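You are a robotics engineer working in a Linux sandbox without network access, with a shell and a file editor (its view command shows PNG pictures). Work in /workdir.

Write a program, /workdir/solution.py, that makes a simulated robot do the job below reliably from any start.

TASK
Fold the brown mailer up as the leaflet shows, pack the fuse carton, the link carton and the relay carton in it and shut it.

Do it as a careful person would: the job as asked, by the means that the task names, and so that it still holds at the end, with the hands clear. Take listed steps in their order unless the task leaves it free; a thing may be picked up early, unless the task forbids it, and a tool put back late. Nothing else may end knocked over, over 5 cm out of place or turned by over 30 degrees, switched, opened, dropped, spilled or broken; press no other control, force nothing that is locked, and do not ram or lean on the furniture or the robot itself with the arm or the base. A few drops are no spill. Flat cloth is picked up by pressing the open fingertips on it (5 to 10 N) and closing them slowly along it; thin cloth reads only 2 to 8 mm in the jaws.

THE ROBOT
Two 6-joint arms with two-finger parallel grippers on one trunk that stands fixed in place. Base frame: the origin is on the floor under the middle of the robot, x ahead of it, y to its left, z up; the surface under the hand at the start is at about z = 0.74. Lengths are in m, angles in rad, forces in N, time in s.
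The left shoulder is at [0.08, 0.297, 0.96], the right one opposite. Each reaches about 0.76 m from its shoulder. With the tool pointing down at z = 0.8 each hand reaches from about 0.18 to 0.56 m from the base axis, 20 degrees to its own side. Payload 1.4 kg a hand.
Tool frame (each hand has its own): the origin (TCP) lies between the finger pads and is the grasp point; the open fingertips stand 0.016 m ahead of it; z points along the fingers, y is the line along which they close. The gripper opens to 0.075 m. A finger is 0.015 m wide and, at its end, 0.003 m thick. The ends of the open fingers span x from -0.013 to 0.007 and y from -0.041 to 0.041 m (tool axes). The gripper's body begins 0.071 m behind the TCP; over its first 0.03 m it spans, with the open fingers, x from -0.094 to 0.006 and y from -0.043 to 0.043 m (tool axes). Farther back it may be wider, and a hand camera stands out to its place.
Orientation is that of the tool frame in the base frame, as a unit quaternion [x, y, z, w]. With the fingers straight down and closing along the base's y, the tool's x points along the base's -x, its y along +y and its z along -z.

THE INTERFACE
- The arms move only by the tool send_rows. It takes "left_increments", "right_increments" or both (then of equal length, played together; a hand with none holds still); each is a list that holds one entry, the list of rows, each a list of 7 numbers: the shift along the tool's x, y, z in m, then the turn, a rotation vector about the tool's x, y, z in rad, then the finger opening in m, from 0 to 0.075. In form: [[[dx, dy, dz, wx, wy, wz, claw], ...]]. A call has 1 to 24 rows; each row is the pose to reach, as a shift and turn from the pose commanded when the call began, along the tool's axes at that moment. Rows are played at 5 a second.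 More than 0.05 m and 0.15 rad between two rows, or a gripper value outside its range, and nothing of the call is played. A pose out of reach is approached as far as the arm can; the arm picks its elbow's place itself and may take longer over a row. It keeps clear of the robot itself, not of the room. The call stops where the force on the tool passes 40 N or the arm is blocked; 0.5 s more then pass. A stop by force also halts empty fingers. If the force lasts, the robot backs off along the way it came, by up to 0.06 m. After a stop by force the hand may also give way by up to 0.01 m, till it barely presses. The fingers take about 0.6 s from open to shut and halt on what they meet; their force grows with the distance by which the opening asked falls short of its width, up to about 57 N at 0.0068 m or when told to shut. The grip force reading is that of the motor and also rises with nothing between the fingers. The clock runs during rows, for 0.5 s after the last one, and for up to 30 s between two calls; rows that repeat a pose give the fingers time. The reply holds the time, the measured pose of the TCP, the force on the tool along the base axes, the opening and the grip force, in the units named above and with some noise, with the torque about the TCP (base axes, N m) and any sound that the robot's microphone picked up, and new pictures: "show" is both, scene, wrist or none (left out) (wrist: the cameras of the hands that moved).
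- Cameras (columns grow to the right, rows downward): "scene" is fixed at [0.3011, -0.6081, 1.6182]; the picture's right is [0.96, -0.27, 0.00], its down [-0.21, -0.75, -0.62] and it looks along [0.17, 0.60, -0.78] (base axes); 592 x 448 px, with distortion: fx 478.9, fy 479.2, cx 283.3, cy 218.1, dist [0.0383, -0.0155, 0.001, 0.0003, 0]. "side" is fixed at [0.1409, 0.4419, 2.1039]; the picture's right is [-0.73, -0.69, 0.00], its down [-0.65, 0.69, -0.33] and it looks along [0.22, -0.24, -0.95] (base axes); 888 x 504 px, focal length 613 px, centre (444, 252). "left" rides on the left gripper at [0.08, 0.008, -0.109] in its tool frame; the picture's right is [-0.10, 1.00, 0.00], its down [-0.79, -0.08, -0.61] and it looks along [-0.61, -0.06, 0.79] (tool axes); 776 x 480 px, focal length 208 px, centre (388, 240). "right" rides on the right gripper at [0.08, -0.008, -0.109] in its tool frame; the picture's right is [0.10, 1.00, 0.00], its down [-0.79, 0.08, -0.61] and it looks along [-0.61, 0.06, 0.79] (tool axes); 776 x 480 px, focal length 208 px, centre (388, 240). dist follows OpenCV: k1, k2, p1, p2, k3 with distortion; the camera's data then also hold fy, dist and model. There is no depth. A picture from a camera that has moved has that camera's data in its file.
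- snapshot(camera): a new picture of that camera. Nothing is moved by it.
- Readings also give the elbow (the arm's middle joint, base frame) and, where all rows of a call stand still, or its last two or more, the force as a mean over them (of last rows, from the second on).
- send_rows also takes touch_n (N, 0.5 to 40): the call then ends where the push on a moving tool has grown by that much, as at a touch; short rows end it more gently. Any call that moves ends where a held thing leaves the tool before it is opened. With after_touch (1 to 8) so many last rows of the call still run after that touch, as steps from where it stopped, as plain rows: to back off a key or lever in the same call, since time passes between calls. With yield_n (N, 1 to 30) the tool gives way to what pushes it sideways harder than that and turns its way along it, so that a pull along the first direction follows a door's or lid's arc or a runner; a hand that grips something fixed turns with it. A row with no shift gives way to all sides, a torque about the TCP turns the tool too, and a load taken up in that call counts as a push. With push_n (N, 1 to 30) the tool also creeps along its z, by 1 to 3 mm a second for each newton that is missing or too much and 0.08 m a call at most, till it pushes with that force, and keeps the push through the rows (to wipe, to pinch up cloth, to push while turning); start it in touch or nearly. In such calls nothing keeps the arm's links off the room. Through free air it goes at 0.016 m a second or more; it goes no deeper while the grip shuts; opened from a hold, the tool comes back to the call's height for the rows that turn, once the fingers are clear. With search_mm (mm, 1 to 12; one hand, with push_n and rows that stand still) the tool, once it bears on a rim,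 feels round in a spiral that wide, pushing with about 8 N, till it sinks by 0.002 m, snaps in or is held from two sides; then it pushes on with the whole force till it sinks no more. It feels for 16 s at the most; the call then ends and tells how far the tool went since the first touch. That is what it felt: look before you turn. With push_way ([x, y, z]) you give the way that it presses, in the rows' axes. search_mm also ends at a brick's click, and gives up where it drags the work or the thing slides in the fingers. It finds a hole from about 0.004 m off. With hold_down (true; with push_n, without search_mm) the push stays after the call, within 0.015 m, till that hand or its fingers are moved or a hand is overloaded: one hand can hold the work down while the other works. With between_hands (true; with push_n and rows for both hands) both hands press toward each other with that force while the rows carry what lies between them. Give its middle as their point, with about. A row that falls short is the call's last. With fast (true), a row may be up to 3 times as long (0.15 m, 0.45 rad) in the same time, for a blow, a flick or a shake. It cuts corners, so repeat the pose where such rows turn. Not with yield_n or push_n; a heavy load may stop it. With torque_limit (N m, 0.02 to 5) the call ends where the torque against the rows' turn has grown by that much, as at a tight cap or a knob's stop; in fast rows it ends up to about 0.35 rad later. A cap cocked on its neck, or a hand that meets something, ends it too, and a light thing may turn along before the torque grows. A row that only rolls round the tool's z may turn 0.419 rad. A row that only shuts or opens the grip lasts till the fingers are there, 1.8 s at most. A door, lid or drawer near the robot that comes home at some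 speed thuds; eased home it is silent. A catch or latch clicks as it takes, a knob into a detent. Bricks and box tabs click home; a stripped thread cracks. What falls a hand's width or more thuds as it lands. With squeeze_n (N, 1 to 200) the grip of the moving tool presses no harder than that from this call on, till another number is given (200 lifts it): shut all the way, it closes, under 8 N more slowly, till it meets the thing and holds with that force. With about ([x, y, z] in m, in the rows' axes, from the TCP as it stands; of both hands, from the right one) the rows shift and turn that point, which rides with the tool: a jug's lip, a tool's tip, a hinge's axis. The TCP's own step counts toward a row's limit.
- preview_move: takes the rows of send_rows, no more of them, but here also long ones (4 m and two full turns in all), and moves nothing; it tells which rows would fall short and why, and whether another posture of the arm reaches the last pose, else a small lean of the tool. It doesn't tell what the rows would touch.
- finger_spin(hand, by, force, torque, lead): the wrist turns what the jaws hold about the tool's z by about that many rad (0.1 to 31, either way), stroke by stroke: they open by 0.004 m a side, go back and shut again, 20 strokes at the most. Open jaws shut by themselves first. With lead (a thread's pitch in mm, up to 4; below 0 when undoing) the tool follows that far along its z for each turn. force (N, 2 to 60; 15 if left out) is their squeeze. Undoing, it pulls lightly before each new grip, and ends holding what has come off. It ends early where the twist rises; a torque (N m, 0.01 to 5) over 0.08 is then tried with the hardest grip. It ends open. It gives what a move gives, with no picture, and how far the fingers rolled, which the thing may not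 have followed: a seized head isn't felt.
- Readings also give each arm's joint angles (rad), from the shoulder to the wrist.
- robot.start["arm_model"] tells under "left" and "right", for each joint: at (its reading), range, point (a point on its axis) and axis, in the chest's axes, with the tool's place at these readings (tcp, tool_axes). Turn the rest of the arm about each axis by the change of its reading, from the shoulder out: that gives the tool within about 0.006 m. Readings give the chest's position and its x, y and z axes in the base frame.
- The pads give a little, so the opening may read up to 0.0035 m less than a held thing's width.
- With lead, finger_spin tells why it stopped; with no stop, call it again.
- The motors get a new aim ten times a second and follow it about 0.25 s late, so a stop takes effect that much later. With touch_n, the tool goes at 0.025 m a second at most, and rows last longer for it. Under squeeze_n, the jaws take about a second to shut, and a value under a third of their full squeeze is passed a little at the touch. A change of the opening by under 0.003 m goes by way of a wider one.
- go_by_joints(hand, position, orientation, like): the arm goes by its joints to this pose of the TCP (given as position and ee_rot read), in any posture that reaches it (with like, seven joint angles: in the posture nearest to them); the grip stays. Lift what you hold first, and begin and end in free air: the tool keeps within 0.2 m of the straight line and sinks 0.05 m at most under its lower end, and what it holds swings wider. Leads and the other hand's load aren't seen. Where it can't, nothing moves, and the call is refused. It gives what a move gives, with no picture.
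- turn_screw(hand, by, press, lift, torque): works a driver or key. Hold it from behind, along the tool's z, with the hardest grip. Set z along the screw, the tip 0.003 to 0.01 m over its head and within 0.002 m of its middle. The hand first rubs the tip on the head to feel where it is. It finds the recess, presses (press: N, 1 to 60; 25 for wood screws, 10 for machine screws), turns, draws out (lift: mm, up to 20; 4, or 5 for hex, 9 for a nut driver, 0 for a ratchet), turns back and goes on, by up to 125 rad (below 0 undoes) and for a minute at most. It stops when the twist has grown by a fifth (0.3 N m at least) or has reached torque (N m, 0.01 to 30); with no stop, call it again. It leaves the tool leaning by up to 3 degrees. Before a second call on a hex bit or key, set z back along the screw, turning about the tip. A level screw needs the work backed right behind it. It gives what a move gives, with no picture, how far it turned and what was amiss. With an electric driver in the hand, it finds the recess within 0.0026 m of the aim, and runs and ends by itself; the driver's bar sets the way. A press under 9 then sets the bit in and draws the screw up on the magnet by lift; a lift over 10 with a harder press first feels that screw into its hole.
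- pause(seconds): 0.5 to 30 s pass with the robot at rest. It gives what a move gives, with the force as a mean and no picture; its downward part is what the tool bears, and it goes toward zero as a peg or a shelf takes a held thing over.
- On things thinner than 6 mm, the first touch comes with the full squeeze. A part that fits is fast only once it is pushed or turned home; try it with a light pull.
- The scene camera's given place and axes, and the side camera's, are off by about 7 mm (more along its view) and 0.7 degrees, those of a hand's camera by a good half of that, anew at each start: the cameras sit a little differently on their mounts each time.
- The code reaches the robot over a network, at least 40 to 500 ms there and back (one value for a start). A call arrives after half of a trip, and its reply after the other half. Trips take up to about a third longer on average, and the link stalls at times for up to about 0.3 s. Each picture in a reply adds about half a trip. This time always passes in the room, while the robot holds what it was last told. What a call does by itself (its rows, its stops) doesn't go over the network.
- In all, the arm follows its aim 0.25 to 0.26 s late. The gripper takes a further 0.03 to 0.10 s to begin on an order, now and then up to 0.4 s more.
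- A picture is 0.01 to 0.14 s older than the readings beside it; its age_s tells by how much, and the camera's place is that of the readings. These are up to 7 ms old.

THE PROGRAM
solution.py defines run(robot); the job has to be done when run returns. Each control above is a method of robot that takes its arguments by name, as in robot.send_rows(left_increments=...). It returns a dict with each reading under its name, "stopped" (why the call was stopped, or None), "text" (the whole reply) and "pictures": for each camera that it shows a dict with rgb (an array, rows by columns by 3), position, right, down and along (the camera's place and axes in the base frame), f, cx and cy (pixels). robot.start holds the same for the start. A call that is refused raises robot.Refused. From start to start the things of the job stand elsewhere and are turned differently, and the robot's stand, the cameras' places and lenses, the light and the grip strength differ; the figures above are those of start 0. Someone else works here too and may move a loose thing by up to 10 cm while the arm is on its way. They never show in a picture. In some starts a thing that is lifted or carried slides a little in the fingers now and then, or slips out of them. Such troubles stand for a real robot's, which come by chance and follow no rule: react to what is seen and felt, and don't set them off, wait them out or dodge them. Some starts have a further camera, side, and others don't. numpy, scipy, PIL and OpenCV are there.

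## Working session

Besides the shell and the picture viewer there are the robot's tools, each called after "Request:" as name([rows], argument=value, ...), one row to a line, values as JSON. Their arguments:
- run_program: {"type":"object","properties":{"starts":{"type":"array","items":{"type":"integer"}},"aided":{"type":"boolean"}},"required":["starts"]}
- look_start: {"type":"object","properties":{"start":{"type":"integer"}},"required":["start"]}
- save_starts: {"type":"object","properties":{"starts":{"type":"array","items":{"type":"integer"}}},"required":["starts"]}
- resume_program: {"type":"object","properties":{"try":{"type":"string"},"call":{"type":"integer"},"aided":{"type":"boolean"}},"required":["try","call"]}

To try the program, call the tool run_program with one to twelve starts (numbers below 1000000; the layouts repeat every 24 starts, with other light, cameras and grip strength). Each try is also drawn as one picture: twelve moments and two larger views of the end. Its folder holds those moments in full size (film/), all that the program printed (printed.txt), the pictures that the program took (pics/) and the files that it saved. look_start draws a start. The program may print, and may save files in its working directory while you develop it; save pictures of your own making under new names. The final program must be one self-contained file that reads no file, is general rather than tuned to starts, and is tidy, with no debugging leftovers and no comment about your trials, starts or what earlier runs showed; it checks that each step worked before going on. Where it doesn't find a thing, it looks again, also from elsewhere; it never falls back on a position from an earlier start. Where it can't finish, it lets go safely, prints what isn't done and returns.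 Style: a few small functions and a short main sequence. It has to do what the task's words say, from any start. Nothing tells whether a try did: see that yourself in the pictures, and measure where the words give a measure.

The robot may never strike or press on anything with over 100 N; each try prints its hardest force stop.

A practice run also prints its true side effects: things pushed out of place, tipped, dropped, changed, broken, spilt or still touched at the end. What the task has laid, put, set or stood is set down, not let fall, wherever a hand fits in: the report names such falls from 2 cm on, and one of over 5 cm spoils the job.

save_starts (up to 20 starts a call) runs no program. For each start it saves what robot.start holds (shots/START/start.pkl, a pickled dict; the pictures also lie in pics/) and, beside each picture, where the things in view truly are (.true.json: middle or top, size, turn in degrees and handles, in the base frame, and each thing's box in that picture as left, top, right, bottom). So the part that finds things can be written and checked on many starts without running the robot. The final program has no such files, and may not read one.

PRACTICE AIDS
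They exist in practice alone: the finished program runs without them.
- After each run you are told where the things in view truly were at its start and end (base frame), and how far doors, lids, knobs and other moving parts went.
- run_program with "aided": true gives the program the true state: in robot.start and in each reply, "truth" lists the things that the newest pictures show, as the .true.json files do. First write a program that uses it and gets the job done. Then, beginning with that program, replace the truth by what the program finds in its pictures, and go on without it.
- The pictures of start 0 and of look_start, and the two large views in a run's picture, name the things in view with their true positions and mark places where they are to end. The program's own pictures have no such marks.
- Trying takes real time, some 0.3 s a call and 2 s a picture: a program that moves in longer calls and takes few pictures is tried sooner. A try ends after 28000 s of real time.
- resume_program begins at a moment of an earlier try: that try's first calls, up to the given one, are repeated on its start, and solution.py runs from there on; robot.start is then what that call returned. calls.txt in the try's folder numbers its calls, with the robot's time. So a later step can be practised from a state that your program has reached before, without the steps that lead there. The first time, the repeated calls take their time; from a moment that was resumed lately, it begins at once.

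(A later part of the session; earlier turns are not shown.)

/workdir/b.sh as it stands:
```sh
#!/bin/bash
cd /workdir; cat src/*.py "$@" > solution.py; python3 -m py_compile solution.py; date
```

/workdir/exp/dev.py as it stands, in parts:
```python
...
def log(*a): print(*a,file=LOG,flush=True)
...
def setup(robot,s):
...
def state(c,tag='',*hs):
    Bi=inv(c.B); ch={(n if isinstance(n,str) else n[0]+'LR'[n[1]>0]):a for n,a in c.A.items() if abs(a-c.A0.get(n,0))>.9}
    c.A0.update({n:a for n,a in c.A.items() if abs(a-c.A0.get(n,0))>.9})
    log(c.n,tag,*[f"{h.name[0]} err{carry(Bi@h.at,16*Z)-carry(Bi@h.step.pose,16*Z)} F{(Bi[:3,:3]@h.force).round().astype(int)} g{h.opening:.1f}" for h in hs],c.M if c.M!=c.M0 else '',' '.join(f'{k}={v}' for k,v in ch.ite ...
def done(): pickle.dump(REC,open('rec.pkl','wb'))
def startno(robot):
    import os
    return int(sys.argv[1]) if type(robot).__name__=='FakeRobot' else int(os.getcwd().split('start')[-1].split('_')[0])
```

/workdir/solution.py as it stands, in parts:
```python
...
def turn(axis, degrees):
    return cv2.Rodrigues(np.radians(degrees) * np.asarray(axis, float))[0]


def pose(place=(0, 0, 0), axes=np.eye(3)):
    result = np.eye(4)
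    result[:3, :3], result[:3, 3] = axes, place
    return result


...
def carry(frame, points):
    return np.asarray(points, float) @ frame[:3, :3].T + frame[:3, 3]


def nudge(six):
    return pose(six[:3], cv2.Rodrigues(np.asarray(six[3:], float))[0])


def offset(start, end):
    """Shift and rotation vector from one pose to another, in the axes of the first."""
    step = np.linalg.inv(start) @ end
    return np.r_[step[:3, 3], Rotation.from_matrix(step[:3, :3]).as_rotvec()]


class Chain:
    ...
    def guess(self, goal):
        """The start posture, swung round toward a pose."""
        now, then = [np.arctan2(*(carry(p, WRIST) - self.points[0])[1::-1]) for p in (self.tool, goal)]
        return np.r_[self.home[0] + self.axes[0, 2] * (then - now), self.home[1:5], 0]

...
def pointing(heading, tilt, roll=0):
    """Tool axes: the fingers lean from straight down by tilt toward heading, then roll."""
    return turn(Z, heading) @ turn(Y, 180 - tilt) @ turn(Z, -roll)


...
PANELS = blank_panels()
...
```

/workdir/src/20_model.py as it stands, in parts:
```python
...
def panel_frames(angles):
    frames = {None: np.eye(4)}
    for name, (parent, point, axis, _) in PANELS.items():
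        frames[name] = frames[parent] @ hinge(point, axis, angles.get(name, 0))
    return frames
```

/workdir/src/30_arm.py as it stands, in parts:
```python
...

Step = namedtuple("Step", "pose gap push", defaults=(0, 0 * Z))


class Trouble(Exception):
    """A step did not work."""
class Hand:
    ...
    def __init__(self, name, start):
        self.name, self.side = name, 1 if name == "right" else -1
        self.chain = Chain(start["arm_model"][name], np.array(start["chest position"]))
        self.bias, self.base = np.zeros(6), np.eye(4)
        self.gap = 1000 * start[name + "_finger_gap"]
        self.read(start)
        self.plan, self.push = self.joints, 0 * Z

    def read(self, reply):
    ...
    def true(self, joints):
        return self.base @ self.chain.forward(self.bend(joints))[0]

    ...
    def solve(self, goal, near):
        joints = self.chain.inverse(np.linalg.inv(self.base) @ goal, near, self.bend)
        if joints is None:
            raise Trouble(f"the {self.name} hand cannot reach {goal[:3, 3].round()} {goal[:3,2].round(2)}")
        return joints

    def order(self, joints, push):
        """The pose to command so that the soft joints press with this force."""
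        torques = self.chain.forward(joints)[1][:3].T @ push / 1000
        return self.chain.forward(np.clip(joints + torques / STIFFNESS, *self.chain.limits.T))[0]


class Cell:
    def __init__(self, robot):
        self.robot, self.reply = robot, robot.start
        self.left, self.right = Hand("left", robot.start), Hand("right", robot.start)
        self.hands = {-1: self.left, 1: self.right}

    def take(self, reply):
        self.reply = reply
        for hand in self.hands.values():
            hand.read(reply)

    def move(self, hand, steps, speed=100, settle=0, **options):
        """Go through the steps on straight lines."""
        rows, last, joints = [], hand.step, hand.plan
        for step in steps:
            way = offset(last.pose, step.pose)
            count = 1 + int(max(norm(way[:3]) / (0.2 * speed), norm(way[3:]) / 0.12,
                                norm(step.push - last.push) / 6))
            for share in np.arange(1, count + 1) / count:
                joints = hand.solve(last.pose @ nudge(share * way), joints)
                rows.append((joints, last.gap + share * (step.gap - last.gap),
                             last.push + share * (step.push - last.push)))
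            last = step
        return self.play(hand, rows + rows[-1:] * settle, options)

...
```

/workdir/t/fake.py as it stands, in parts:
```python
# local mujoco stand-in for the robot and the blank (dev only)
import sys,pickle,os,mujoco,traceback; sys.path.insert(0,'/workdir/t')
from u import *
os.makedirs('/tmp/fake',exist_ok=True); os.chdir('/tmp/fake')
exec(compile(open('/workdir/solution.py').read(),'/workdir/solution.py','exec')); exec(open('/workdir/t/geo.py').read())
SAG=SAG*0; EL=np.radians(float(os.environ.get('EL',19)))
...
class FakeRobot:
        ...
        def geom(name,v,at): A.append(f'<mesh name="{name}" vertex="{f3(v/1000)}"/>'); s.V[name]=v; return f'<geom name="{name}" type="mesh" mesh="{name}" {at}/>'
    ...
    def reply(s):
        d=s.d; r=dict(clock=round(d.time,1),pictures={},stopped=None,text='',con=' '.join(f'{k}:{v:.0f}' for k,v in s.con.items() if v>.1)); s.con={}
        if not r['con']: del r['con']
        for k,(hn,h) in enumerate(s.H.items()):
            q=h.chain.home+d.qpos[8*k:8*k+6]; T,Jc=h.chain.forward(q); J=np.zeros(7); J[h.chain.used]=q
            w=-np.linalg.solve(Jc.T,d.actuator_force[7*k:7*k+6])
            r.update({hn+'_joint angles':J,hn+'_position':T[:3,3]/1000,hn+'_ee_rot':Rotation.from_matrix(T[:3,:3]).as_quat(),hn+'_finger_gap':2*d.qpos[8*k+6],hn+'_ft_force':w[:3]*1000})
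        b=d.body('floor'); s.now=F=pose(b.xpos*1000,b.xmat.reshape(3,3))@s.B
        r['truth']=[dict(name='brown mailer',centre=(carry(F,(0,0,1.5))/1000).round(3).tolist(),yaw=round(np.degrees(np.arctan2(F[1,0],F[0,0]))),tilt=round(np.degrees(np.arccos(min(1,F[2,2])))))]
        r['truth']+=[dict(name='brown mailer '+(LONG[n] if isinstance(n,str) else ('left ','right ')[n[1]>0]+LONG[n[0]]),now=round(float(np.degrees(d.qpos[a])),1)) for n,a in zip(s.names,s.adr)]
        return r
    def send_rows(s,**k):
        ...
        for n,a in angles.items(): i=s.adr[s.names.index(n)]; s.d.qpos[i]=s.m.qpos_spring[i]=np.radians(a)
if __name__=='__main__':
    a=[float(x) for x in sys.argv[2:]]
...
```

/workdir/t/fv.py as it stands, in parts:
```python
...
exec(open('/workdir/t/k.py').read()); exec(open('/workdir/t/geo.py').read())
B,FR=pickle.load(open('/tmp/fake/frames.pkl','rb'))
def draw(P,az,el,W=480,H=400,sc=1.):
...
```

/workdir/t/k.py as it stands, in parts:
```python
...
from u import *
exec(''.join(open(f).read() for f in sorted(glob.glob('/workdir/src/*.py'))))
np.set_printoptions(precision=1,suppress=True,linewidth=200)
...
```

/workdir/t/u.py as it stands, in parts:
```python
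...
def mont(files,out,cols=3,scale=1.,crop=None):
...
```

```bash
cd /workdir && python3 - <<'E'
import re
s=open('src/30_arm.py').read()
s=s.replace('''Step = namedtuple("Step", "pose gap push", defaults=(0, 0 * Z))
''','''NO_PUSH = np.zeros(6)

Step = namedtuple("Step", "pose gap push", defaults=(0, NO_PUSH))


def touch(place, axes, point, gap=0, force=0 * Z, acting=None):
    """The step that brings a point of the hand to a place, pushing there or at another point."""
    lever = axes @ (point if acting is None else acting)
    return Step(pose(place - axes @ point, axes), gap, np.r_[force, np.cross(lever, force)])


def moved(frame, step):
    return Step(frame @ step.pose, step.gap, (step.push.reshape(2, 3) @ frame[:3, :3].T).ravel())
''')
s=s.replace("self.joints, 0 * Z","self.joints, NO_PUSH").replace("[1][:3].T @ push","[1].T @ push")
i=s.index('    def move(self')
s=s[:i]+'''    def move(self, paths, speed=100, settle=0, **options):
        """Take each hand through its steps on straight lines, the hands keeping pace with each other."""
        paths = {hand: [hand.step, *steps] for hand, steps in paths.items()}
        counts = np.max([[row_count(*pair, speed) for pair in zip(path, path[1:])] for path in paths.values()], 0)
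        rows = {hand: hand.rows(path, counts) for hand, path in paths.items()}
        self.play({hand: own + own[-1:] * settle for hand, own in rows.items()}, options)

    def swing(self, steps, **options):
        """Take each hand to its step through free air, all joints turning evenly."""
        ways = {hand: hand.solve(step.pose, hand.chain.guess(step.pose)) - hand.plan for hand, step in steps.items()}
        count = max(row_count(Step(hand.true(hand.plan + way * i / 8)), Step(hand.true(hand.plan + way * (i + 1) / 8)), 200, 8)
                    for hand, way in ways.items() for i in range(8))
        self.play({hand: [(hand.plan + way * (i + 1) / count, steps[hand].gap, NO_PUSH) for i in range(count)]
                   for hand, way in ways.items()}, options)

    def play(self, rows, options):
        for first in range(0, max(map(len, rows.values())), 24):
            parts = {hand: own[first:first + 24] for hand, own in rows.items()}
            self.take(self.robot.send_rows(
                **{hand.name + "_increments": [hand.increments(part)] for hand, part in parts.items()}, **options))
            if self.reply["stopped"] or "out of reach" in self.reply["text"]:
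                for hand in self.hands.values():
                    hand.plan, hand.push = hand.joints, NO_PUSH
                raise Trouble(f"a move was stopped: {self.reply['stopped'] or 'out of reach'}")
            for hand, part in parts.items():
                hand.plan, hand.gap, hand.push = part[-1]
'''
s=s.replace('''

class Cell:''','''
    def rows(self, path, counts):
        rows, joints = [], self.plan
        for last, step, count in zip(path, path[1:], counts):
            for share in np.arange(1, count + 1) / count:
                joints = self.solve(last.pose @ nudge(share * offset(last.pose, step.pose)), joints)
                rows.append((joints, step.gap, last.push + share * (step.push - last.push)))
        return rows

    def increments(self, rows):
        start = self.order(self.plan, self.push)
        return [(np.r_[offset(start, self.order(joints, push)), gap] / [1e3, 1e3, 1e3, 1, 1, 1, 1e3]).tolist()
                for joints, gap, push in rows]


def row_count(last, step, speed, times=1):
    way = offset(last.pose, step.pose)
    return 1 + int(times * max(norm(way[:3]) / (0.2 * speed), norm(way[3:]) / 0.12,
                               norm((step.push - last.push)[:3]) / 6))


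class Cell:''')
open('src/30_arm.py','w').write(s)
E
cat > t/chk.py <<'E'
# kinematic clearance checker (dev only). exec this; uses current src/*.py
import sys,glob,os
_src=open('/workdir/t/fake.py').read().replace("open('/workdir/solution.py').read()","''.join(open(f).read() for f in sorted(glob.glob('/workdir/src/*.py')))").split("if __name__")[0]
exec(_src); os.chdir('/workdir'); np.set_printoptions(precision=1,suppress=True,linewidth=200)
class Chk:
    def __init__(s,x=400,y=0,yaw=-90):
        s.B=pose([x,y,740],turn(Z,yaw)); s.R=R=FakeRobot(18,s.B); s.m,s.d=R.m,R.d; s.m.geom_margin[s.m.geom_contype>1]=.02; s.m.opt.enableflags=0
        s.H={-1:R.H['left'],1:R.H['right']}; s.gn=[s.m.geom(i).name for i in range(s.m.ngeom)]; s.frames=[]
        s.park={k:Step(pose([300,-k*420,950],pointing(0,0))) for k in(1,-1)}; s.pq={k:s.H[k].solve(p.pose,s.H[k].chain.guess(p.pose)) for k,p in s.park.items()}
    def at(s,steps,angles,q=None,keep=False):
        """steps {side:Step in blank frame} -> joints, joint margin, {pair:dist}"""
        d=s.d; d.qpos[:]=s.m.qpos0; Q={}; jm=99
        for n,a in angles.items(): d.qpos[s.R.adr[s.R.names.index(n)]]=np.radians(a)
        for i,k in enumerate((-1,1)):
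            h=s.H[k]; g=0; Q[k]=s.pq[k]
            if k in steps:
                T=s.B@steps[k].pose; g=steps[k].gap; Q[k]=h.solve(T,q[k] if q else h.chain.guess(T))
                jm=min(jm,np.degrees(np.abs(h.chain.limits-Q[k][:,None]).min()))
            d.qpos[8*i:8*i+6]=Q[k]-h.chain.home; d.qpos[8*i+6:8*i+8]=g/2000
        mujoco.mj_kinematics(s.m,d); mujoco.mj_collision(s.m,d); D={}
        for (a,b),x in zip(d.contact.geom,d.contact.dist):
            if s.m.geom_contype[a]<s.m.geom_contype[b]: a,b=b,a
            if s.m.geom_contype[a]>1: key=s.gn[a]+'/'+s.gn[b]; D[key]=min(D.get(key,99),x*1000)
        if keep: s.frames.append({n:carry(pose(1000*d.xpos[b],d.xmat[b].reshape(3,3)),v) for n,v in s.R.V.items() for b in[s.m.geom(n).bodyid[0]]}); pickle.dump((s.B,s.frames),open('/tmp/fake/frames.pkl','wb'))
        return Q,jm,D
    def path(s,seq,ok='^$',keep=False):
        import re
        q=None; J=99; D={}
        try:
            for steps,angles in seq:
                q,jm,d=s.at(steps,angles,q,keep); J=min(J,jm)
                for k,v in d.items():
                    if not re.search(ok,k): D[k]=min(D.get(k,99),v)
        except Trouble: return -99,'unreachable'
        w=sorted(D.items(),key=lambda x:x[1])[:3]
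        return round(min([J*1.5]+[v for _,v in w]),1),f'J{J:.0f} '+' '.join(f'{k}:{v:.0f}' for k,v in w)
E
cat > t/s1.py <<'E'
exec(open('/workdir/t/chk.py').read())
C=Chk(400)
def span(name,along,axes,a,g=66):
    _,point,axis,_=PANELS[name]; out=np.cross(Z,axis); s=np.sign(axes[:,1]@out); e=6 if axes[2,0]<=0 else -6
    return touch(point+along*np.abs(axis)+1.5*Z-5*out,turn(axis,a)@axes,(e,-s*g/2,16),g)
for name,along,hs in(('front',0,(180,)),('front',50,(180,)),('front',-50,(180,)),(('inner',1),0,(90,)),(('wing',1),190,(90,)),('tuck',40,(180,))):
  for h in hs:
    for t in(0,10,20,30,35,40):
        best=None
        for A in range(10,80,5):
            r=C.path([({1:span(name,along,pointing(h,t),a)},{name:max(a,0)}) for a in np.linspace(-3,A,4)],ok='R[fp].1/')
            if r[0]<3: break
            best=A,r
        print(name,along,t,best,r[1])
E
time python3 t/s1.py
```

```text
front 0 0 (25, (np.float64(14.0), 'J9 ')) unreachable
front 0 10 (35, (np.float64(7.1), 'J5 ')) unreachable
front 0 20 (40, (np.float64(13.3), 'J9 ')) unreachable
front 0 30 (50, (np.float64(3.0), 'J2 RF-1/floor:14 RF-1/table:17')) unreachable
front 0 35 (50, (np.float64(11.9), 'J10 RF-1/floor:12 RF-1/table:15')) unreachable
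front 0 40 (55, (np.float64(6.5), 'J7 RF-1/floor:6 RF-1/table:9')) unreachable
front 50 0 (30, (np.float64(14.1), 'J9 ')) J1 
front 50 10 (40, (np.float64(3.0), 'J2 ')) unreachable
front 50 20 (45, (np.float64(3.9), 'J3 ')) unreachable
front 50 30 (50, (np.float64(4.6), 'J3 RF-1/floor:14 RF-1/table:17')) unreachable
front 50 35 (50, (np.float64(11.9), 'J8 RF-1/floor:12 RF-1/table:15 RF-1/outerR:19')) unreachable
front 50 40 (55, (np.float64(5.8), 'J4 RF-1/floor:6 RF-1/outerR:9 RF-1/table:9')) unreachable
front -50 0 (20, (np.float64(6.5), 'J4 ')) unreachable
front -50 10 (30, (np.float64(5.5), 'J4 ')) unreachable
front -50 20 (35, (np.float64(19.6), 'J13 ')) J0 
front -50 30 (45, (np.float64(15.9), 'J11 RF-1/floor:17')) unreachable
front -50 35 (50, (np.float64(11.9), 'J10 RF-1/floor:12 RF-1/table:15')) unreachable
front -50 40 (55, (np.float64(6.5), 'J9 RF-1/floor:6 RF-1/table:9')) unreachable
('inner', 1) 0 0 (45, (np.float64(12.6), 'J8 ')) J1 RF+1/outerR:18 RF+1/back earR:19
('inner', 1) 0 10 (55, (np.float64(12.8), 'J9 RF+1/outerR:13 RF+1/floor:15 RF+1/table:16')) unreachable
('inner', 1) 0 20 (60, (np.float64(7.3), 'J16 RF+1/outerR:7 RF+1/floor:9 RF+1/table:10')) J6 RF+1/outerR:3 RF+1/floor:3 RF+1/table:6
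('inner', 1) 0 30 (60, (np.float64(5.4), 'J25 RF+1/outerR:5 RF+1/floor:6 RF+1/table:8')) J22 RF+1/floor:0 RF+1/outerR:1 RF+1/table:3
('inner', 1) 0 35 (60, (np.float64(4.2), 'J22 RF+1/outerR:4 RF+1/floor:5 RF+1/table:7')) J19 RF+1/floor:-1 RF+1/outerR:-1 RF+1/table:2
('inner', 1) 0 40 (55, (np.float64(6.5), 'J24 RF+1/outerR:6 RF+1/floor:9 RF+1/table:9')) J20 RF+1/outerR:3 RF+1/floor:3 RF+1/front:4
('wing', 1) 190 0 None unreachable
('wing', 1) 190 10 None unreachable
('wing', 1) 190 20 None unreachable
('wing', 1) 190 30 (30, (np.float64(24.3), 'J16 ')) unreachable
('wing', 1) 190 35 (40, (np.float64(19.4), 'J22 RF+1/lid:19')) unreachable
('wing', 1) 190 40 (50, (np.float64(10.1), 'J29 RF+1/lid:10 RF+1/table:13 RF+1/back:19')) unreachable
tuck 40 0 None unreachable
tuck 40 10 None unreachable
tuck 40 20 None unreachable
tuck 40 30 None unreachable
tuck 40 35 None unreachable
tuck 40 40 None unreachable
real	0m2.901s
user	0m2.705s
sys	0m0.177s
```

```bash
cd /workdir && cat > exp/p.py <<'E'

def spot(name,point,angles): return carry(panel_frames(angles)[name],point)
def up(step,z): return Step(pose(z*Z)@step.pose,step.gap)
def span(c,hand,name,along,axes,a,P=18,S=12,share=.85,a0=-2.6,back=12,swing=True,inside=5):
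    _,point,axis,_=PANELS[name]; out=np.cross(Z,axis); s=np.sign(axes[:,1]@out); B=c.B
    p=point+along*np.abs(axis)+1.5*Z-inside*out; w=np.ptp(PANELS[name][3]@out[:2]); now=np.radians(c.A.get(name,0))
    g1=inside+w*np.cos(now)+1.5*np.sin(now); g0=min(75,g1+10)
    def st(a,g,cmd,f=0,k=share): return moved(B,touch(p,turn(axis,a)@axes,(6,-s*g/2,16),cmd,-f*Z,(6,-s*g*(k-.5),16)))
    if swing: c.swing({hand:up(st(a0,g0,g0),50)})
    c.move({hand:[up(st(a0,g0,g0),6)]})
    c.move({hand:[st(a0,g0,g0),st(a0,g0,g0,P)]},speed=15,settle=1); state(c,'down',hand)
    c.move({hand:[st(a0,g0,0,P),st(a0,g1,0,P)]},settle=2,squeeze_n=S,show='wrist'); state(c,'shut',hand)
    g1=hand.opening
    c.move({hand:[st(5,g1,0,P,1),st(a/2,g1,0,P,1),st(a,g1,0,P,1)]},speed=40,show='wrist'); state(c,a,hand)
    c.move({hand:[st(a-back,g1,0,P,1)]},speed=40,show='wrist'); state(c,a-back,hand)
    c.move({hand:[st(a-back,g1,0),up(st(a-back,g0,g0),1),up(st(a-back,g0,g0),15),up(st(0,75,75),40)]},speed=60,show='wrist',squeeze_n=200); state(c,'rel')
def hold(c,hand,x,y,axes,f=15):
    st=lambda f=0:moved(c.B,touch(np.array([x,y,3]),axes,(6,0,16),0,-f*Z))
    c.swing({hand:up(st(),90)}); c.move({hand:[up(st(),6)]}); c.move({hand:[st(),st(f)]},speed=15); state(c,'hold',hand)
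def free(c,hand,z=90):
    c.move({hand:[up(hand.step,0),up(hand.step,z)]})
def park(c,*hs): c.swing({h:Step(pose([300,-h.side*380,930],pointing(0,0)),h.gap) for h in hs})
def where(c):
    x,y,yaw,_=c.M; c.B=c.robot.now if c.fake else pose([x,y,740],turn(Z,yaw))
def run(robot):
    c=setup(robot,startno(robot))
    try: go(c,c.left,c.right)
    except Trouble as e: log('TROUBLE',e)
    finally: done()
E
cat > exp/e.py <<'E'
def go(c,L,R):
    park(c,L)
    for i in range(3):
        span(c,R,'front',30,pointing(180,28),42,swing=not i); where(c)
    free(c,R,60)
    span(c,R,('inner',1),0,pointing(90,20),55,P=14,S=8); free(c,R,60); where(c)
    span(c,R,('wing',1),190,pointing(90,40),35,P=14,S=8); free(c,R,60); where(c)
    park(c,R)
    span(c,L,('inner',-1),0,pointing(90,20),55,P=18,S=12); free(c,L,60)
E
./b.sh exp/dev.py exp/p.py exp/e.py && python3 t/fake.py 23 && cat /tmp/fake/log.txt | grep -v '#'
```

```text
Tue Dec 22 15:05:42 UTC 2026
dry run ok
4 down r err[0.4 0.1 0.7] F[ 1  2 20] g74.9 (429, 7, -96, 0) 
5 shut r err[ 0.7 -2.7  0.8] F[ 1 -3 23] g66.5 (427, 7, -96, 0) 
6 42 r err[  1.3  13.9 -15.5] F[-1  1  9] g14.5 (428, 7, -96, 0) front=18.5
7 30 r err[  6.7  13.8 -14.9] F[-1  5  5] g-4.1 (422, 6, -96, 0) 
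8 rel (420, 5, -96, 0) 
10 down r err[0.5 0.1 0.7] F[ 1  2 20] g74.8  
11 shut r err[ 0.8 -2.3  0.7] F[ 1 -3 23] g62.9 (418, 6, -96, 0) 
12 42 r err[ 0.9 -2.4  0.3] F[ 1 -4 19] g56.5 (420, 5, -96, 0) front=63.8
13 30 r err[ 0.9 -2.6  1. ] F[ 0  1 19] g56.3  front=52.4
14 rel (425, 6, -96, 0) front=51.2
16 down r err[ 0.  -0.3  0.4] F[ 0 -1 19] g55.4  
17 shut r err[0.2 8.9 0.5] F[-1  2 15] g21.2  front=69.2
18 42 r err[ 0.3  5.6 -3.7] F[-1 -3 19] g3.5  front=129.1 front earR=-1.5 front earL=-1.4
19 30 r err[ 0.2  6.2 -1.8] F[-1  3 18] g3.3  front=118.5 front earR=0.0 front earL=0.0
20 rel (409, 7, -97, 0) front=109.1
24 down r err[ 0.  -0.2  0.5] F[-3 -1 16] g74.8  front=110.3
25 shut r err[ 1.7 -0.3  0.3] F[ 2  0 16] g64.2 (409, 6, -97, 0) 
26 55 r err[ 2.9 -0.3  0.7] F[ 3  0 13] g56.8 (409, 7, -97, 0) rimR=10.6 innerR=47.2
27 43 r err[ 3.3 -0.4  0.5] F[ 1  1 12] g56.5  rimR=4.6 innerR=40.9
28 rel (410, 11, -97, 0) rimR=-0.2 innerR=28.4
32 down r err[ 0.1 -0.3  0.7] F[ 0 -1 15] g69.0  
33 shut r err[ 1.1 -0.4  0.6] F[ 2 -1 16] g58.5 (410, 11, -98, 0) 
34 35 r err[-5.3 -0.2 -3.7] F[ 0  0 12] g39.9 (410, 12, -98, 0) wingR=21.7
35 23 r err[-16.6  -2.5  -8.6] F[-6  3  8] g8.0 (410, 10, -98, 0) 
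36 rel (411, 7, -100, 0) 
41 down l err[-0.1 -0.1  0.5] F[ 2  0 20] g74.9  
42 shut l err[-3.1 -0.1  0.6] F[-2  0 20] g63.4 (411, 9, -100, 0) 
43 55 l err[-4.5 -0.2  1.1] F[-5  0 17] g56.5 (411, 8, -100, 0) rimL=9.1 innerL=49.0
44 43 l err[-4.9 -0.3  1.1] F[-2  2 15] g55.9  rimL=3.3 innerL=43.0
45 rel (411, 5, -100, 0) rimL=-0.2 innerL=29.9
```

Request:
run_program(starts=[23], aided=true)

```text
start 23: the program ran to its end; ended at 122 s after 46 calls; force stops 0; side effects: none; picture: runs/026_start23/film.png
truly, at the start (base frame, m): brown mailer middle [0.429, 0.007, 0.741], turned -96.0 degrees; fuse carton middle [0.483, 0.275, 0.754], turned -171.0 degrees; brown mailer inside top [0.433, 0.007, 0.743], turned -96.0 degrees; link carton middle [0.554, -0.25, 0.752], turned -48.0 degrees; relay carton middle [0.579, 0.296, 0.755], turned 110.0 degrees; brown mailer right front ear middle [0.328, -0.109, 0.741], turned to -0.0 degrees (shut 90.0, open 0.0); brown mailer right outer wall middle [0.415, -0.127, 0.741], turned to -0.0 degrees (shut 90.0, open 0.0); brown mailer front wall middle [0.339, 0.016, 0.741], turned to 0.0 degrees (shut 90.0, open 0.0); brown mailer right wall top middle [0.412, -0.162, 0.741], turned to 0.0 degrees (shut 90.0, open 0.0); brown mailer right inner wall middle [0.408, -0.196, 0.741], turned to 0.0 degrees (shut 90.0, open 0.0); brown mailer right back ear middle [0.505, -0.127, 0.741], turned to 0.0 degrees (shut 90.0, open 0.0); brown mailer back wall middle [0.519, -0.002, 0.741], turned to -0.0 degrees (shut 90.0, open 0.0); brown mailer left front ear middle [0.353, 0.142, 0.741], turned to -0.0 degrees (shut 90.0, open 0.0); brown mailer left outer wall middle [0.442, 0.141, 0.741], turned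 to -0.0 degrees (shut 90.0, open 0.0); brown mailer right lid wing middle [0.597, -0.126, 0.741], turned to 0.0 degrees (shut 90.0, open 0.0); brown mailer left wall top middle [0.446, 0.176, 0.741], turned to 0.0 degrees (shut 90.0, open 0.0)
truly, at the end (base frame, m): brown mailer middle [0.405, -0.012, 0.742], turned -99.0 degrees; fuse carton middle [0.483, 0.275, 0.754], turned -171.0 degrees; brown mailer inside top [0.409, -0.013, 0.743], turned -99.0 degrees; link carton middle [0.554, -0.25, 0.752], turned -48.0 degrees; relay carton middle [0.579, 0.296, 0.755], turned 110.0 degrees; brown mailer left inner wall middle [0.437, 0.187, 0.753], turned to 23.3 degrees (shut 90.0, open 0.0); brown mailer left wall top middle [0.432, 0.156, 0.742], turned to -1.4 degrees (shut 90.0, open 0.0); brown mailer left outer wall middle [0.427, 0.121, 0.742], turned to 0.1 degrees (shut 90.0, open 0.0); brown mailer left front ear middle [0.337, 0.127, 0.742], turned to 0.1 degrees (shut 90.0, open 0.0); brown mailer left back ear middle [0.513, 0.098, 0.742], turned to 0.1 degrees (shut 90.0, open 0.0); brown mailer left lid wing middle [0.601, 0.073, 0.742], turned to 0.1 degrees (shut 90.0, open 0.0); brown mailer right inner wall middle [0.373, -0.212, 0.753], turned to 22.6 degrees (shut 90.0, open 0.0); brown mailer front wall middle [0.316, 0.002, 0.742], turned to 0.0 degrees (shut 90.0, open 0.0); brown mailer back wall middle [0.495, -0.027, 0.742], turned to -0.0 degrees (shut 90.0, open 0.0); brown mailer right wall top middle [0.378, -0.18, 0.742], turned to -1.2 degrees (shut 90.0, open 0.0); brown mailer lid middle [0.582, -0.041, 0.742], turned to 0.0 degrees (shut 90.0, open 0.0)
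truly, parts that move: brown mailer right front ear turns from 90 (shut) to 0 (open) degrees: -0 at the start, -0 to -0 on the way, 0 at the end; brown mailer right outer wall turns from 90 (shut) to 0 (open) degrees: -0 at the start, -0.1 to 0.5 on the way, 0.2 at the end; brown mailer front wall turns from 90 (shut) to 0 (open) degrees: 0 at the start, 0 to 0.7 on the way, 0 at the end; brown mailer right wall top turns from 90 (shut) to 0 (open) degrees: 0 at the start, -1.4 to 5.8 on the way, -1.2 at the end; brown mailer right inner wall turns from 90 (shut) to 0 (open) degrees: 0 at the start, 0 to 52.8 on the way, 22.6 at the end; brown mailer right back ear turns from 90 (shut) to 0 (open) degrees: 0 at the start, 0 to 0.2 on the way, 0.2 at the end; brown mailer back wall turns from 90 (shut) to 0 (open) degrees: -0 at the start, -0.1 to -0 on the way, -0 at the end; brown mailer left front ear turns from 90 (shut) to 0 (open) degrees: -0 at the start, -0 to 0.1 on the way, 0.1 at the end
```

```bash
cd /workdir && cat $(ls -d runs/* | tail -1)/log.txt
```

```text
4 down r err[ 2.7 -2.6 -2.9] F[ 1  3 19] g74.8 (429, 7, -96.0, 0) 
5 shut r err[ 4.  -4.7 -2.8] F[ 3 -4 19] g61.6 (426, 7, -96.0, 0) 
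6 42 r err[  4.7   1.5 -11.2] F[-2  2  8] g32.6 (425, 7, -96.0, 0) 
7 30 r err[  8.3   7.9 -15.2] F[-3  3  2] g0.0 (420, 6, -96.0, 0) 
8 rel (421, 6, -96.0, 0) 
10 down r err[ 3.6 -3.4 -3.1] F[ 3  3 22] g74.3  
11 shut r err[ 4.9 -6.  -3.2] F[ 3 -7 25] g59.7 (418, 6, -96.0, 0) 
12 42 r err[  7.5   4.6 -15.4] F[ 1 -5  8] g15.7 (415, 5, -96.0, 0) 
13 30 r err[  7.7   9.  -14.5] F[-1  4  5] g0.9 (414, 5, -96.0, 0) 
14 rel (413, 5, -96.0, 0) 
16 down r err[ 3.2 -2.4 -2.7] F[ 4  0 21] g74.8  
17 shut r err[ 4.2 -4.7 -2.6] F[ 3 -5 22] g60.2 (411, 5, -96.0, 0) 
18 42 r err[ 4.3  1.2 -9.4] F[-1  0  8] g36.5  
19 30 r err[  6.7   6.4 -13.9] F[ 2 -2  5] g4.2 (405, 4, -96.0, 0) 
20 rel  
24 down r err[ 3.1 -2.3 -2.1] F[ 1  0 14] g74.8  
25 shut r err[ 5.3 -2.5 -1.9] F[ 3 -2 16] g60.2 (404, 1, -96.0, 0) innerR=1.3
26 55 r err[ 4.5 -3.1 -0.4] F[ 7 -2  8] g56.3  rimR=5.8 innerR=52.8
27 43 r err[ 5.  -2.8 -0.3] F[-2  3  8] g56.3  rimR=1.5 innerR=45.5
28 rel (404, 5, -96.0, 0) rimR=-1.4 innerR=22.7
32 down r err[ 3.9 -3.2 -4.3] F[ 2 -3 17] g69.1  
33 shut r err[ 3.2 -3.3 -4.5] F[ 4 -7 18] g53.5 (405, 4, -96.0, 0) 
34 35 r err[-1.2 -2.1 -9.4] F[-4  3  5] g29.1  wingR=3.1
35 23 r err[ -1.9  -5.3 -12.2] F[ 1 -3  7] g0.2 (407, 1, -99.0, 0) 
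36 rel  
41 down l err[-2.5 -2.2 -2.8] F[ 1 -3 18] g74.8  
42 shut l err[-5.8 -2.2 -2.7] F[-3 -1 17] g59.2 (407, 4, -99.0, 0) innerL=1.3
43 55 l err[-4.6 -3.3 -2. ] F[-5 -1 13] g54.9  innerL=58.5 rimL=1.1
44 43 l err[-5.4 -2.7 -1.3] F[ 0  3 13] g54.9  innerL=48.5 rimL=-0.0
45 rel (405, -12, -99.0, 0) innerL=23.3 rimL=-1.4
```

```bash
cd /workdir && cat t/show.py; ls runs/026_start23/pics | grep png | tr '\n' ' '; python3 -c "
import sys; sys.path.insert(0,'t')
from u import *
f=sorted(glob.glob('runs/026_start23/pics/*.png')); f=[x for x in f if '000' not in x]
mont([f[i] for i in (0,4,12,13,16,20)],'v/a.jpg',2,3.5,(290,150,480,240))"
```

```text
import sys,glob,os; sys.path.insert(0,'/workdir/t')
from u import *
# show.py run pattern cols scale [x0 y0 x1 y1]
d=sorted(glob.glob('/workdir/runs/*'+('' if sys.argv[1]=='-' else sys.argv[1])))[-1]
fs=[f for p in sys.argv[2].split(',') for f in sorted(glob.glob(f'{d}/pics/{p}.png'))]
print(d,len(fs))
if os.path.exists('/workdir/v/a.jpg'): os.remove('/workdir/v/a.jpg')
mont(fs,'/workdir/v/a.jpg',int(sys.argv[3]),float(sys.argv[4]),[int(a) for a in sys.argv[5:9]])
000_left.png 000_right.png 000_scene.png 000_side.png 006_right.png 008_right.png 009_right.png 010_right.png 014_right.png 016_right.png 017_right.png 018_right.png 022_right.png 024_right.png 025_right.png 026_right.png 033_right.png 035_right.png 036_right.png 037_right.png 044_right.png 046_right.png 047_right.png 048_right.png 056_left.png 058_left.png 059_left.png 060_left.png 
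```

View /workdir/v/a.jpg

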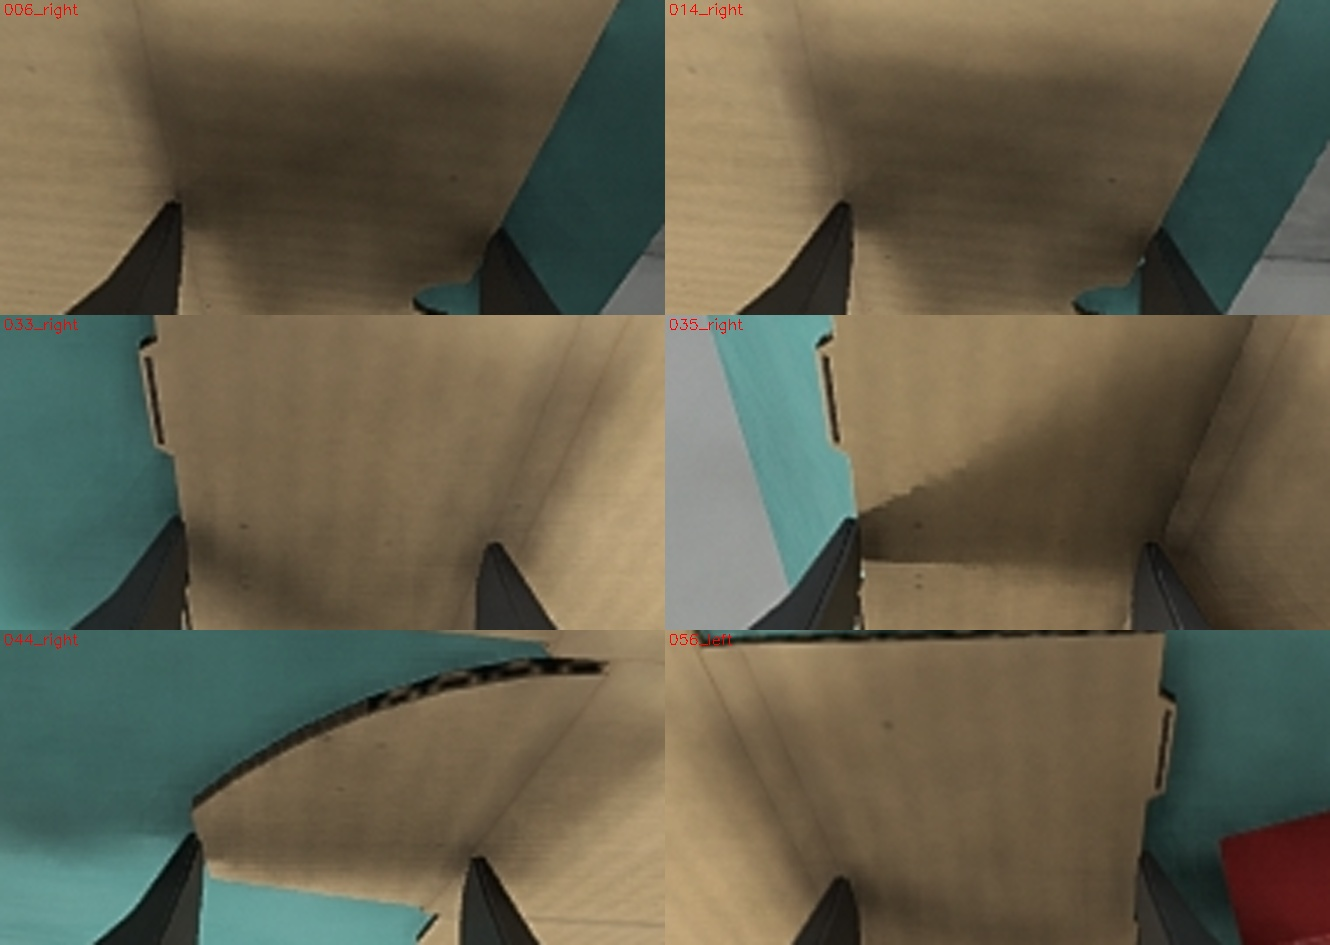

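```bash
cd /workdir && cat > exp/e.py <<'E'
def trial(c,hand,name,along,h,t,P,S,share,inside,a0=-2.6,a=14):
    axes=pointing(h,t); _,point,axis,_=PANELS[name]; out=np.cross(Z,axis); s=np.sign(axes[:,1]@out); B=c.B
    p=point+along*np.abs(axis)+1.5*Z-inside*out; w=np.ptp(PANELS[name][3]@out[:2])
    g1=inside+w; g0=min(75,g1+6)
    def st(a,g,cmd,f=0,k=share): return moved(B,touch(p,turn(axis,a)@axes,(6,-s*g/2,16),cmd,-f*Z,(6,-s*g*(k-.5),16)))
    c.move({hand:[up(st(a0,g0,g0),6)]})
    c.move({hand:[st(a0,g0,g0),st(a0,g0,g0,P)]},speed=15,settle=1)
    c.move({hand:[st(a0,g0,0,P),st(a0,g1,0,P)]},settle=2,squeeze_n=S); g=hand.opening; gf=c.reply[hand.name+'_gripper_force']
    e=(carry(inv(B)@hand.at,(6,-s*g/2,16))-point)@out; ta=np.degrees(np.arcsin(s*hand.at[2,1]))
    c.move({hand:[st(b,g1,0,P,max(1,share)) for b in(-1,1,3,5,8,11,a)]},show='wrist')
    log(f'{name} t{t} P{P} S{S} k{share} in{inside}: g{g:.1f} gf{gf} tip{e:.1f} a{ta:.1f} -> {c.A[name]} g{hand.opening:.1f} gf{c.reply[hand.name+"_gripper_force"]}')
    c.move({hand:[st(5,g1,g0,P/2,1),st(5,g1,g0),up(st(0,g0,g0),12),up(st(0,g0,g0),20)]},show='wrist',squeeze_n=200); where(c)
def go(c,L,R):
    park(c,L)
    c.swing({R:moved(c.B,Step(pose([40,-90,60],pointing(180,10)),75))})
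    for t in(4,18):
      for P,S in((14,8),(20,12),(20,18)):
        for k,i in((.85,9),(1.15,9),(1.15,5)):
            trial(c,R,'front',45,180,t,P,S,k,i)
E
./b.sh exp/dev.py exp/p.py exp/e.py && python3 t/fake.py 23 && cat /tmp/fake/log.txt | grep -v '#' | head -3; sed -i "s/hn+'_ft_force':w\[:3\]\*1000/hn+'_ft_force':w[:3]*1000,hn+'_gripper_force':round(-d.actuator_force[7*k+6]\/2,1)/" t/fake.py;  python3 t/fake.py 23 && cat /tmp/fake/log.txt | grep -v '#' | head -3
```

```text
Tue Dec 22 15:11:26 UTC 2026
         
line 327, in run
    try: go(c,c.left,c.right)
         
line 348, in go
    trial(c,R,'front',45,180,t,P,S,k,i)
    
line 337, in trial
    c.move({hand:[st(a0,g0,0,P),st(a0,g1,0,P)]},settle=2,squeeze_n=S); g=hand.opening; gf=c.reply[hand.name+'_gripper_force']
                                                                                          
KeyError: 'right_gripper_force'

dry run ok
front t4 P14 S8 k0.85 in9: g70.5 gf8.0 tip-6.4 a-2.2 -> 18.5 g68.9 gf8.0
front t4 P14 S8 k1.15 in9: g70.7 gf8.0 tip-6.9 a-2.2 -> 18.5 g69.1 gf8.0
front t4 P14 S8 k1.15 in5: g66.9 gf8.0 tip-2.9 a-2.2 -> 17.7 g65.4 gf8.0
```

Request:
run_program(starts=[23], aided=true)

```text
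start 23: the program ran to its end; ended at 253 s after 92 calls; force stops 0; side effects: none; picture: runs/027_start23/film.png
truly, at the start (base frame, m): brown mailer middle [0.429, 0.007, 0.741], turned -96.0 degrees; fuse carton middle [0.483, 0.275, 0.754], turned -171.0 degrees; brown mailer inside top [0.433, 0.007, 0.743], turned -96.0 degrees; link carton middle [0.554, -0.25, 0.752], turned -48.0 degrees; relay carton middle [0.579, 0.296, 0.755], turned 110.0 degrees; brown mailer right front ear middle [0.328, -0.109, 0.741], turned to -0.0 degrees (shut 90.0, open 0.0); brown mailer right outer wall middle [0.415, -0.127, 0.741], turned to -0.0 degrees (shut 90.0, open 0.0); brown mailer front wall middle [0.339, 0.016, 0.741], turned to 0.0 degrees (shut 90.0, open 0.0); brown mailer right wall top middle [0.412, -0.162, 0.741], turned to 0.0 degrees (shut 90.0, open 0.0); brown mailer right inner wall middle [0.408, -0.196, 0.741], turned to 0.0 degrees (shut 90.0, open 0.0); brown mailer right back ear middle [0.505, -0.127, 0.741], turned to 0.0 degrees (shut 90.0, open 0.0); brown mailer back wall middle [0.519, -0.002, 0.741], turned to -0.0 degrees (shut 90.0, open 0.0); brown mailer left front ear middle [0.353, 0.142, 0.741], turned to -0.0 degrees (shut 90.0, open 0.0); brown mailer left outer wall middle [0.442, 0.141, 0.741], turned to -0.0 degrees (shut 90.0, open 0.0); brown mailer right lid wing middle [0.597, -0.126, 0.741], turned to 0.0 degrees (shut 90.0, open 0.0); brown mailer left wall top middle [0.446, 0.176, 0.741], turned to 0.0 degrees (shut 90.0, open 0.0)
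truly, at the end (base frame, m): brown mailer middle [0.407, 0.003, 0.742], turned -97.0 degrees; fuse carton middle [0.483, 0.275, 0.754], turned -171.0 degrees; brown mailer inside top [0.411, 0.003, 0.743], turned -97.0 degrees; link carton middle [0.554, -0.25, 0.752], turned -48.0 degrees; relay carton middle [0.579, 0.296, 0.755], turned 110.0 degrees; brown mailer front wall middle [0.318, 0.015, 0.746], turned to 7.7 degrees (shut 90.0, open 0.0); brown mailer right front ear middle [0.303, -0.11, 0.746], turned to 0.0 degrees (shut 90.0, open 0.0); brown mailer right outer wall middle [0.39, -0.131, 0.742], turned to 0.1 degrees (shut 90.0, open 0.0); brown mailer right wall top middle [0.386, -0.165, 0.742], turned to -0.1 degrees (shut 90.0, open 0.0); brown mailer left front ear middle [0.335, 0.14, 0.746], turned to -0.0 degrees (shut 90.0, open 0.0); brown mailer right inner wall middle [0.381, -0.199, 0.742], turned to -0.1 degrees (shut 90.0, open 0.0); brown mailer back wall middle [0.497, -0.008, 0.742], turned to -0.1 degrees (shut 90.0, open 0.0); brown mailer right back ear middle [0.48, -0.133, 0.742], turned to 0.1 degrees (shut 90.0, open 0.0); brown mailer left outer wall middle [0.424, 0.137, 0.742], turned to 0.1 degrees (shut 90.0, open 0.0); brown mailer left wall top middle [0.429, 0.172, 0.742], turned to -0.0 degrees (shut 90.0, open 0.0); brown mailer left back ear middle [0.512, 0.117, 0.742], turned to 0.2 degrees (shut 90.0, open 0.0)
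truly, parts that move: brown mailer right front ear turns from 90 (shut) to 0 (open) degrees: -0 at the start, -0 to -0 on the way, 0 at the end; brown mailer right outer wall turns from 90 (shut) to 0 (open) degrees: -0 at the start, -0 to 0.7 on the way, 0.1 at the end; brown mailer front wall turns from 90 (shut) to 0 (open) degrees: 0 at the start, 0 to 25.1 on the way, 7.7 at the end; brown mailer right wall top turns from 90 (shut) to 0 (open) degrees: 0 at the start, -0.1 to 0 on the way, -0.1 at the end; brown mailer right inner wall turns from 90 (shut) to 0 (open) degrees: 0 at the start, -0.1 to 0 on the way, -0.1 at the end; brown mailer right back ear turns from 90 (shut) to 0 (open) degrees: 0 at the start, 0 to 0.2 on the way, 0.1 at the end; brown mailer back wall turns from 90 (shut) to 0 (open) degrees: -0 at the start, -0.1 to -0 on the way, -0.1 at the end; brown mailer left front ear turns from 90 (shut) to 0 (open) degrees: -0 at the start, -0 to -0 on the way, -0 at the end
```

```bash
cd /workdir && cat $(ls -d runs/* | tail -1)/log.txt
```

```text
front t4 P14 S8 k0.85 in9: g67.5 gf5.6 tip-4.1 a-1.8 -> 0.1 g47.1 gf0.1
front t4 P14 S8 k1.15 in9: g65.6 gf6.1 tip-1.8 a-1.7 -> 0.1 g45.5 gf0.1
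front t4 P14 S8 k1.15 in5: g65.0 gf5.2 tip-0.6 a-1.8 -> 0.1 g20.7 gf0.1
front t4 P20 S12 k0.85 in9: g65.5 gf10.3 tip-1.8 a-1.8 -> 17.2 g61.0 gf7.2
front t4 P20 S12 k1.15 in9: g68.2 gf8.2 tip-3.3 a-1.7 -> 3.8 g50.9 gf0.2
front t4 P20 S12 k1.15 in5: g65.6 gf7.0 tip-0.2 a-1.8 -> 3.7 g36.9 gf0.0
front t4 P20 S18 k0.85 in9: g60.9 gf15.7 tip2.2 a-1.5 -> 20.8 g59.9 gf14.6
front t4 P20 S18 k1.15 in9: g63.4 gf15.2 tip-0.4 a-1.5 -> 20.7 g59.6 gf15.8
front t4 P20 S18 k1.15 in5: g60.5 gf16.3 tip4.5 a-1.5 -> 21.2 g59.6 gf15.6
front t18 P14 S8 k0.85 in9: g62.4 gf6.1 tip0.1 a-1.6 -> 4.6 g50.8 gf0.1
front t18 P14 S8 k1.15 in9: g67.5 gf5.1 tip-2.5 a-1.7 -> 6.5 g50.7 gf0.0
front t18 P14 S8 k1.15 in5: g63.1 gf4.7 tip1.1 a-1.8 -> 22.7 g60.2 gf6.2
front t18 P20 S12 k0.85 in9: g61.1 gf10.1 tip2.0 a-1.7 -> 22.7 g60.4 gf7.9
front t18 P20 S12 k1.15 in9: g64.1 gf9.6 tip-0.3 a-1.7 -> 23.9 g60.9 gf8.2
front t18 P20 S12 k1.15 in5: g60.7 gf8.8 tip4.2 a-1.7 -> 24.0 g60.4 gf9.6
front t18 P20 S18 k0.85 in9: g60.1 gf15.1 tip2.7 a-1.8 -> 25.1 g59.1 gf14.9
front t18 P20 S18 k1.15 in9: g60.9 gf14.9 tip2.7 a-1.3 -> 24.9 g59.0 gf15.5
front t18 P20 S18 k1.15 in5: g60.4 gf15.2 tip4.7 a-1.7 -> 24.7 g59.1 gf14.5
```

```bash
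cd /workdir
python3 - <<'E'
s=open('exp/p.py').read()
i=s.index('def span'); j=s.index('def hold')
s=s[:i]+'''def span(c,hand,name,along,axes,a,P=18,S=22,share=.85,a0=-2.6,back=12,swing=True,inside=6):
    _,point,axis,_=PANELS[name]; out=np.cross(Z,axis); s=np.sign(axes[:,1]@out); B=c.B
    p=point+along*np.abs(axis)+1.5*Z; w=np.ptp(PANELS[name][3]@out[:2]); now=np.radians(c.A.get(name,0))
    g1=w*np.cos(now)+1.5*np.sin(now); g0=min(75,g1+2*inside)
    def st(a,d,g,cmd,f=0,k=share): return moved(B,touch(p-d*out,turn(axis,a)@axes,(6,-s*g/2,16),cmd,-f*Z,(6,-s*g*(k-.5),16)))
    s0=st(a0,inside,g0,g0)
    if swing: c.swing({hand:up(s0,50)})
    c.move({hand:[up(s0,6)]})
    c.move({hand:[s0,st(a0,inside,g0,g0,P)]},speed=15,settle=1)
    c.move({hand:[st(a0,0,g1,0,P)]},settle=3,squeeze_n=S); g=hand.opening; g1=min(g,g1)
    c.move({hand:[st(b,0,g1,0,P,1) for b in(-1,1,3,5,a/2,a)]},speed=40,show='wrist'); state(c,f'{name} P{P} S{S} g{g:.1f} a{a}',hand)
    c.move({hand:[st(a-back,0,g1,0,P,1)]},speed=40)
    g0=min(75,g1+14); s1=st(a-back,0,g1,g0)
    c.move({hand:[st(a-back,0,g1,g0,P/2,1),s1,s1,up(s1,15),up(s0,20+w*np.sin(min(1.5,now+a/57)))]},speed=60,show='wrist',squeeze_n=200); state(c,'  rel'); where(c)
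'''+s[j:]
open('exp/p.py','w').write(s)
E
cat > exp/e.py <<'E'
def go(c,L,R):
    park(c,L)
    for i,(P,S) in enumerate(((8,22),(12,22),(12,35),(18,35))):
        span(c,R,('wing',1),190,pointing(90,38),11,P,S,swing=not i,back=6)
    span(c,R,('wing',1),190,pointing(90,38),35,14,22,swing=False); free(c,R,60)
    for i,(P,S) in enumerate(((8,22),(12,22),(12,35),(18,35))):
        span(c,R,'front',45,pointing(180,28),11,P,S,swing=not i,back=6)
    for i in range(3):
        span(c,R,'front',45,pointing(180,28),42,swing=False)
    free(c,R,60)
    for i in range(3): span(c,R,('inner',1),0,pointing(90,20),35,P=14,swing=not i)
    free(c,R,60)
E
./b.sh exp/dev.py exp/p.py exp/e.py && python3 t/fake.py 23 && tail -1 /tmp/fake/log.txt
```

```text
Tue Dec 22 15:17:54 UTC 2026
dry run ok
TROUBLE the right hand cannot reach [612. -77. 768.] [ 0.6 -0.4 -0.7]
```

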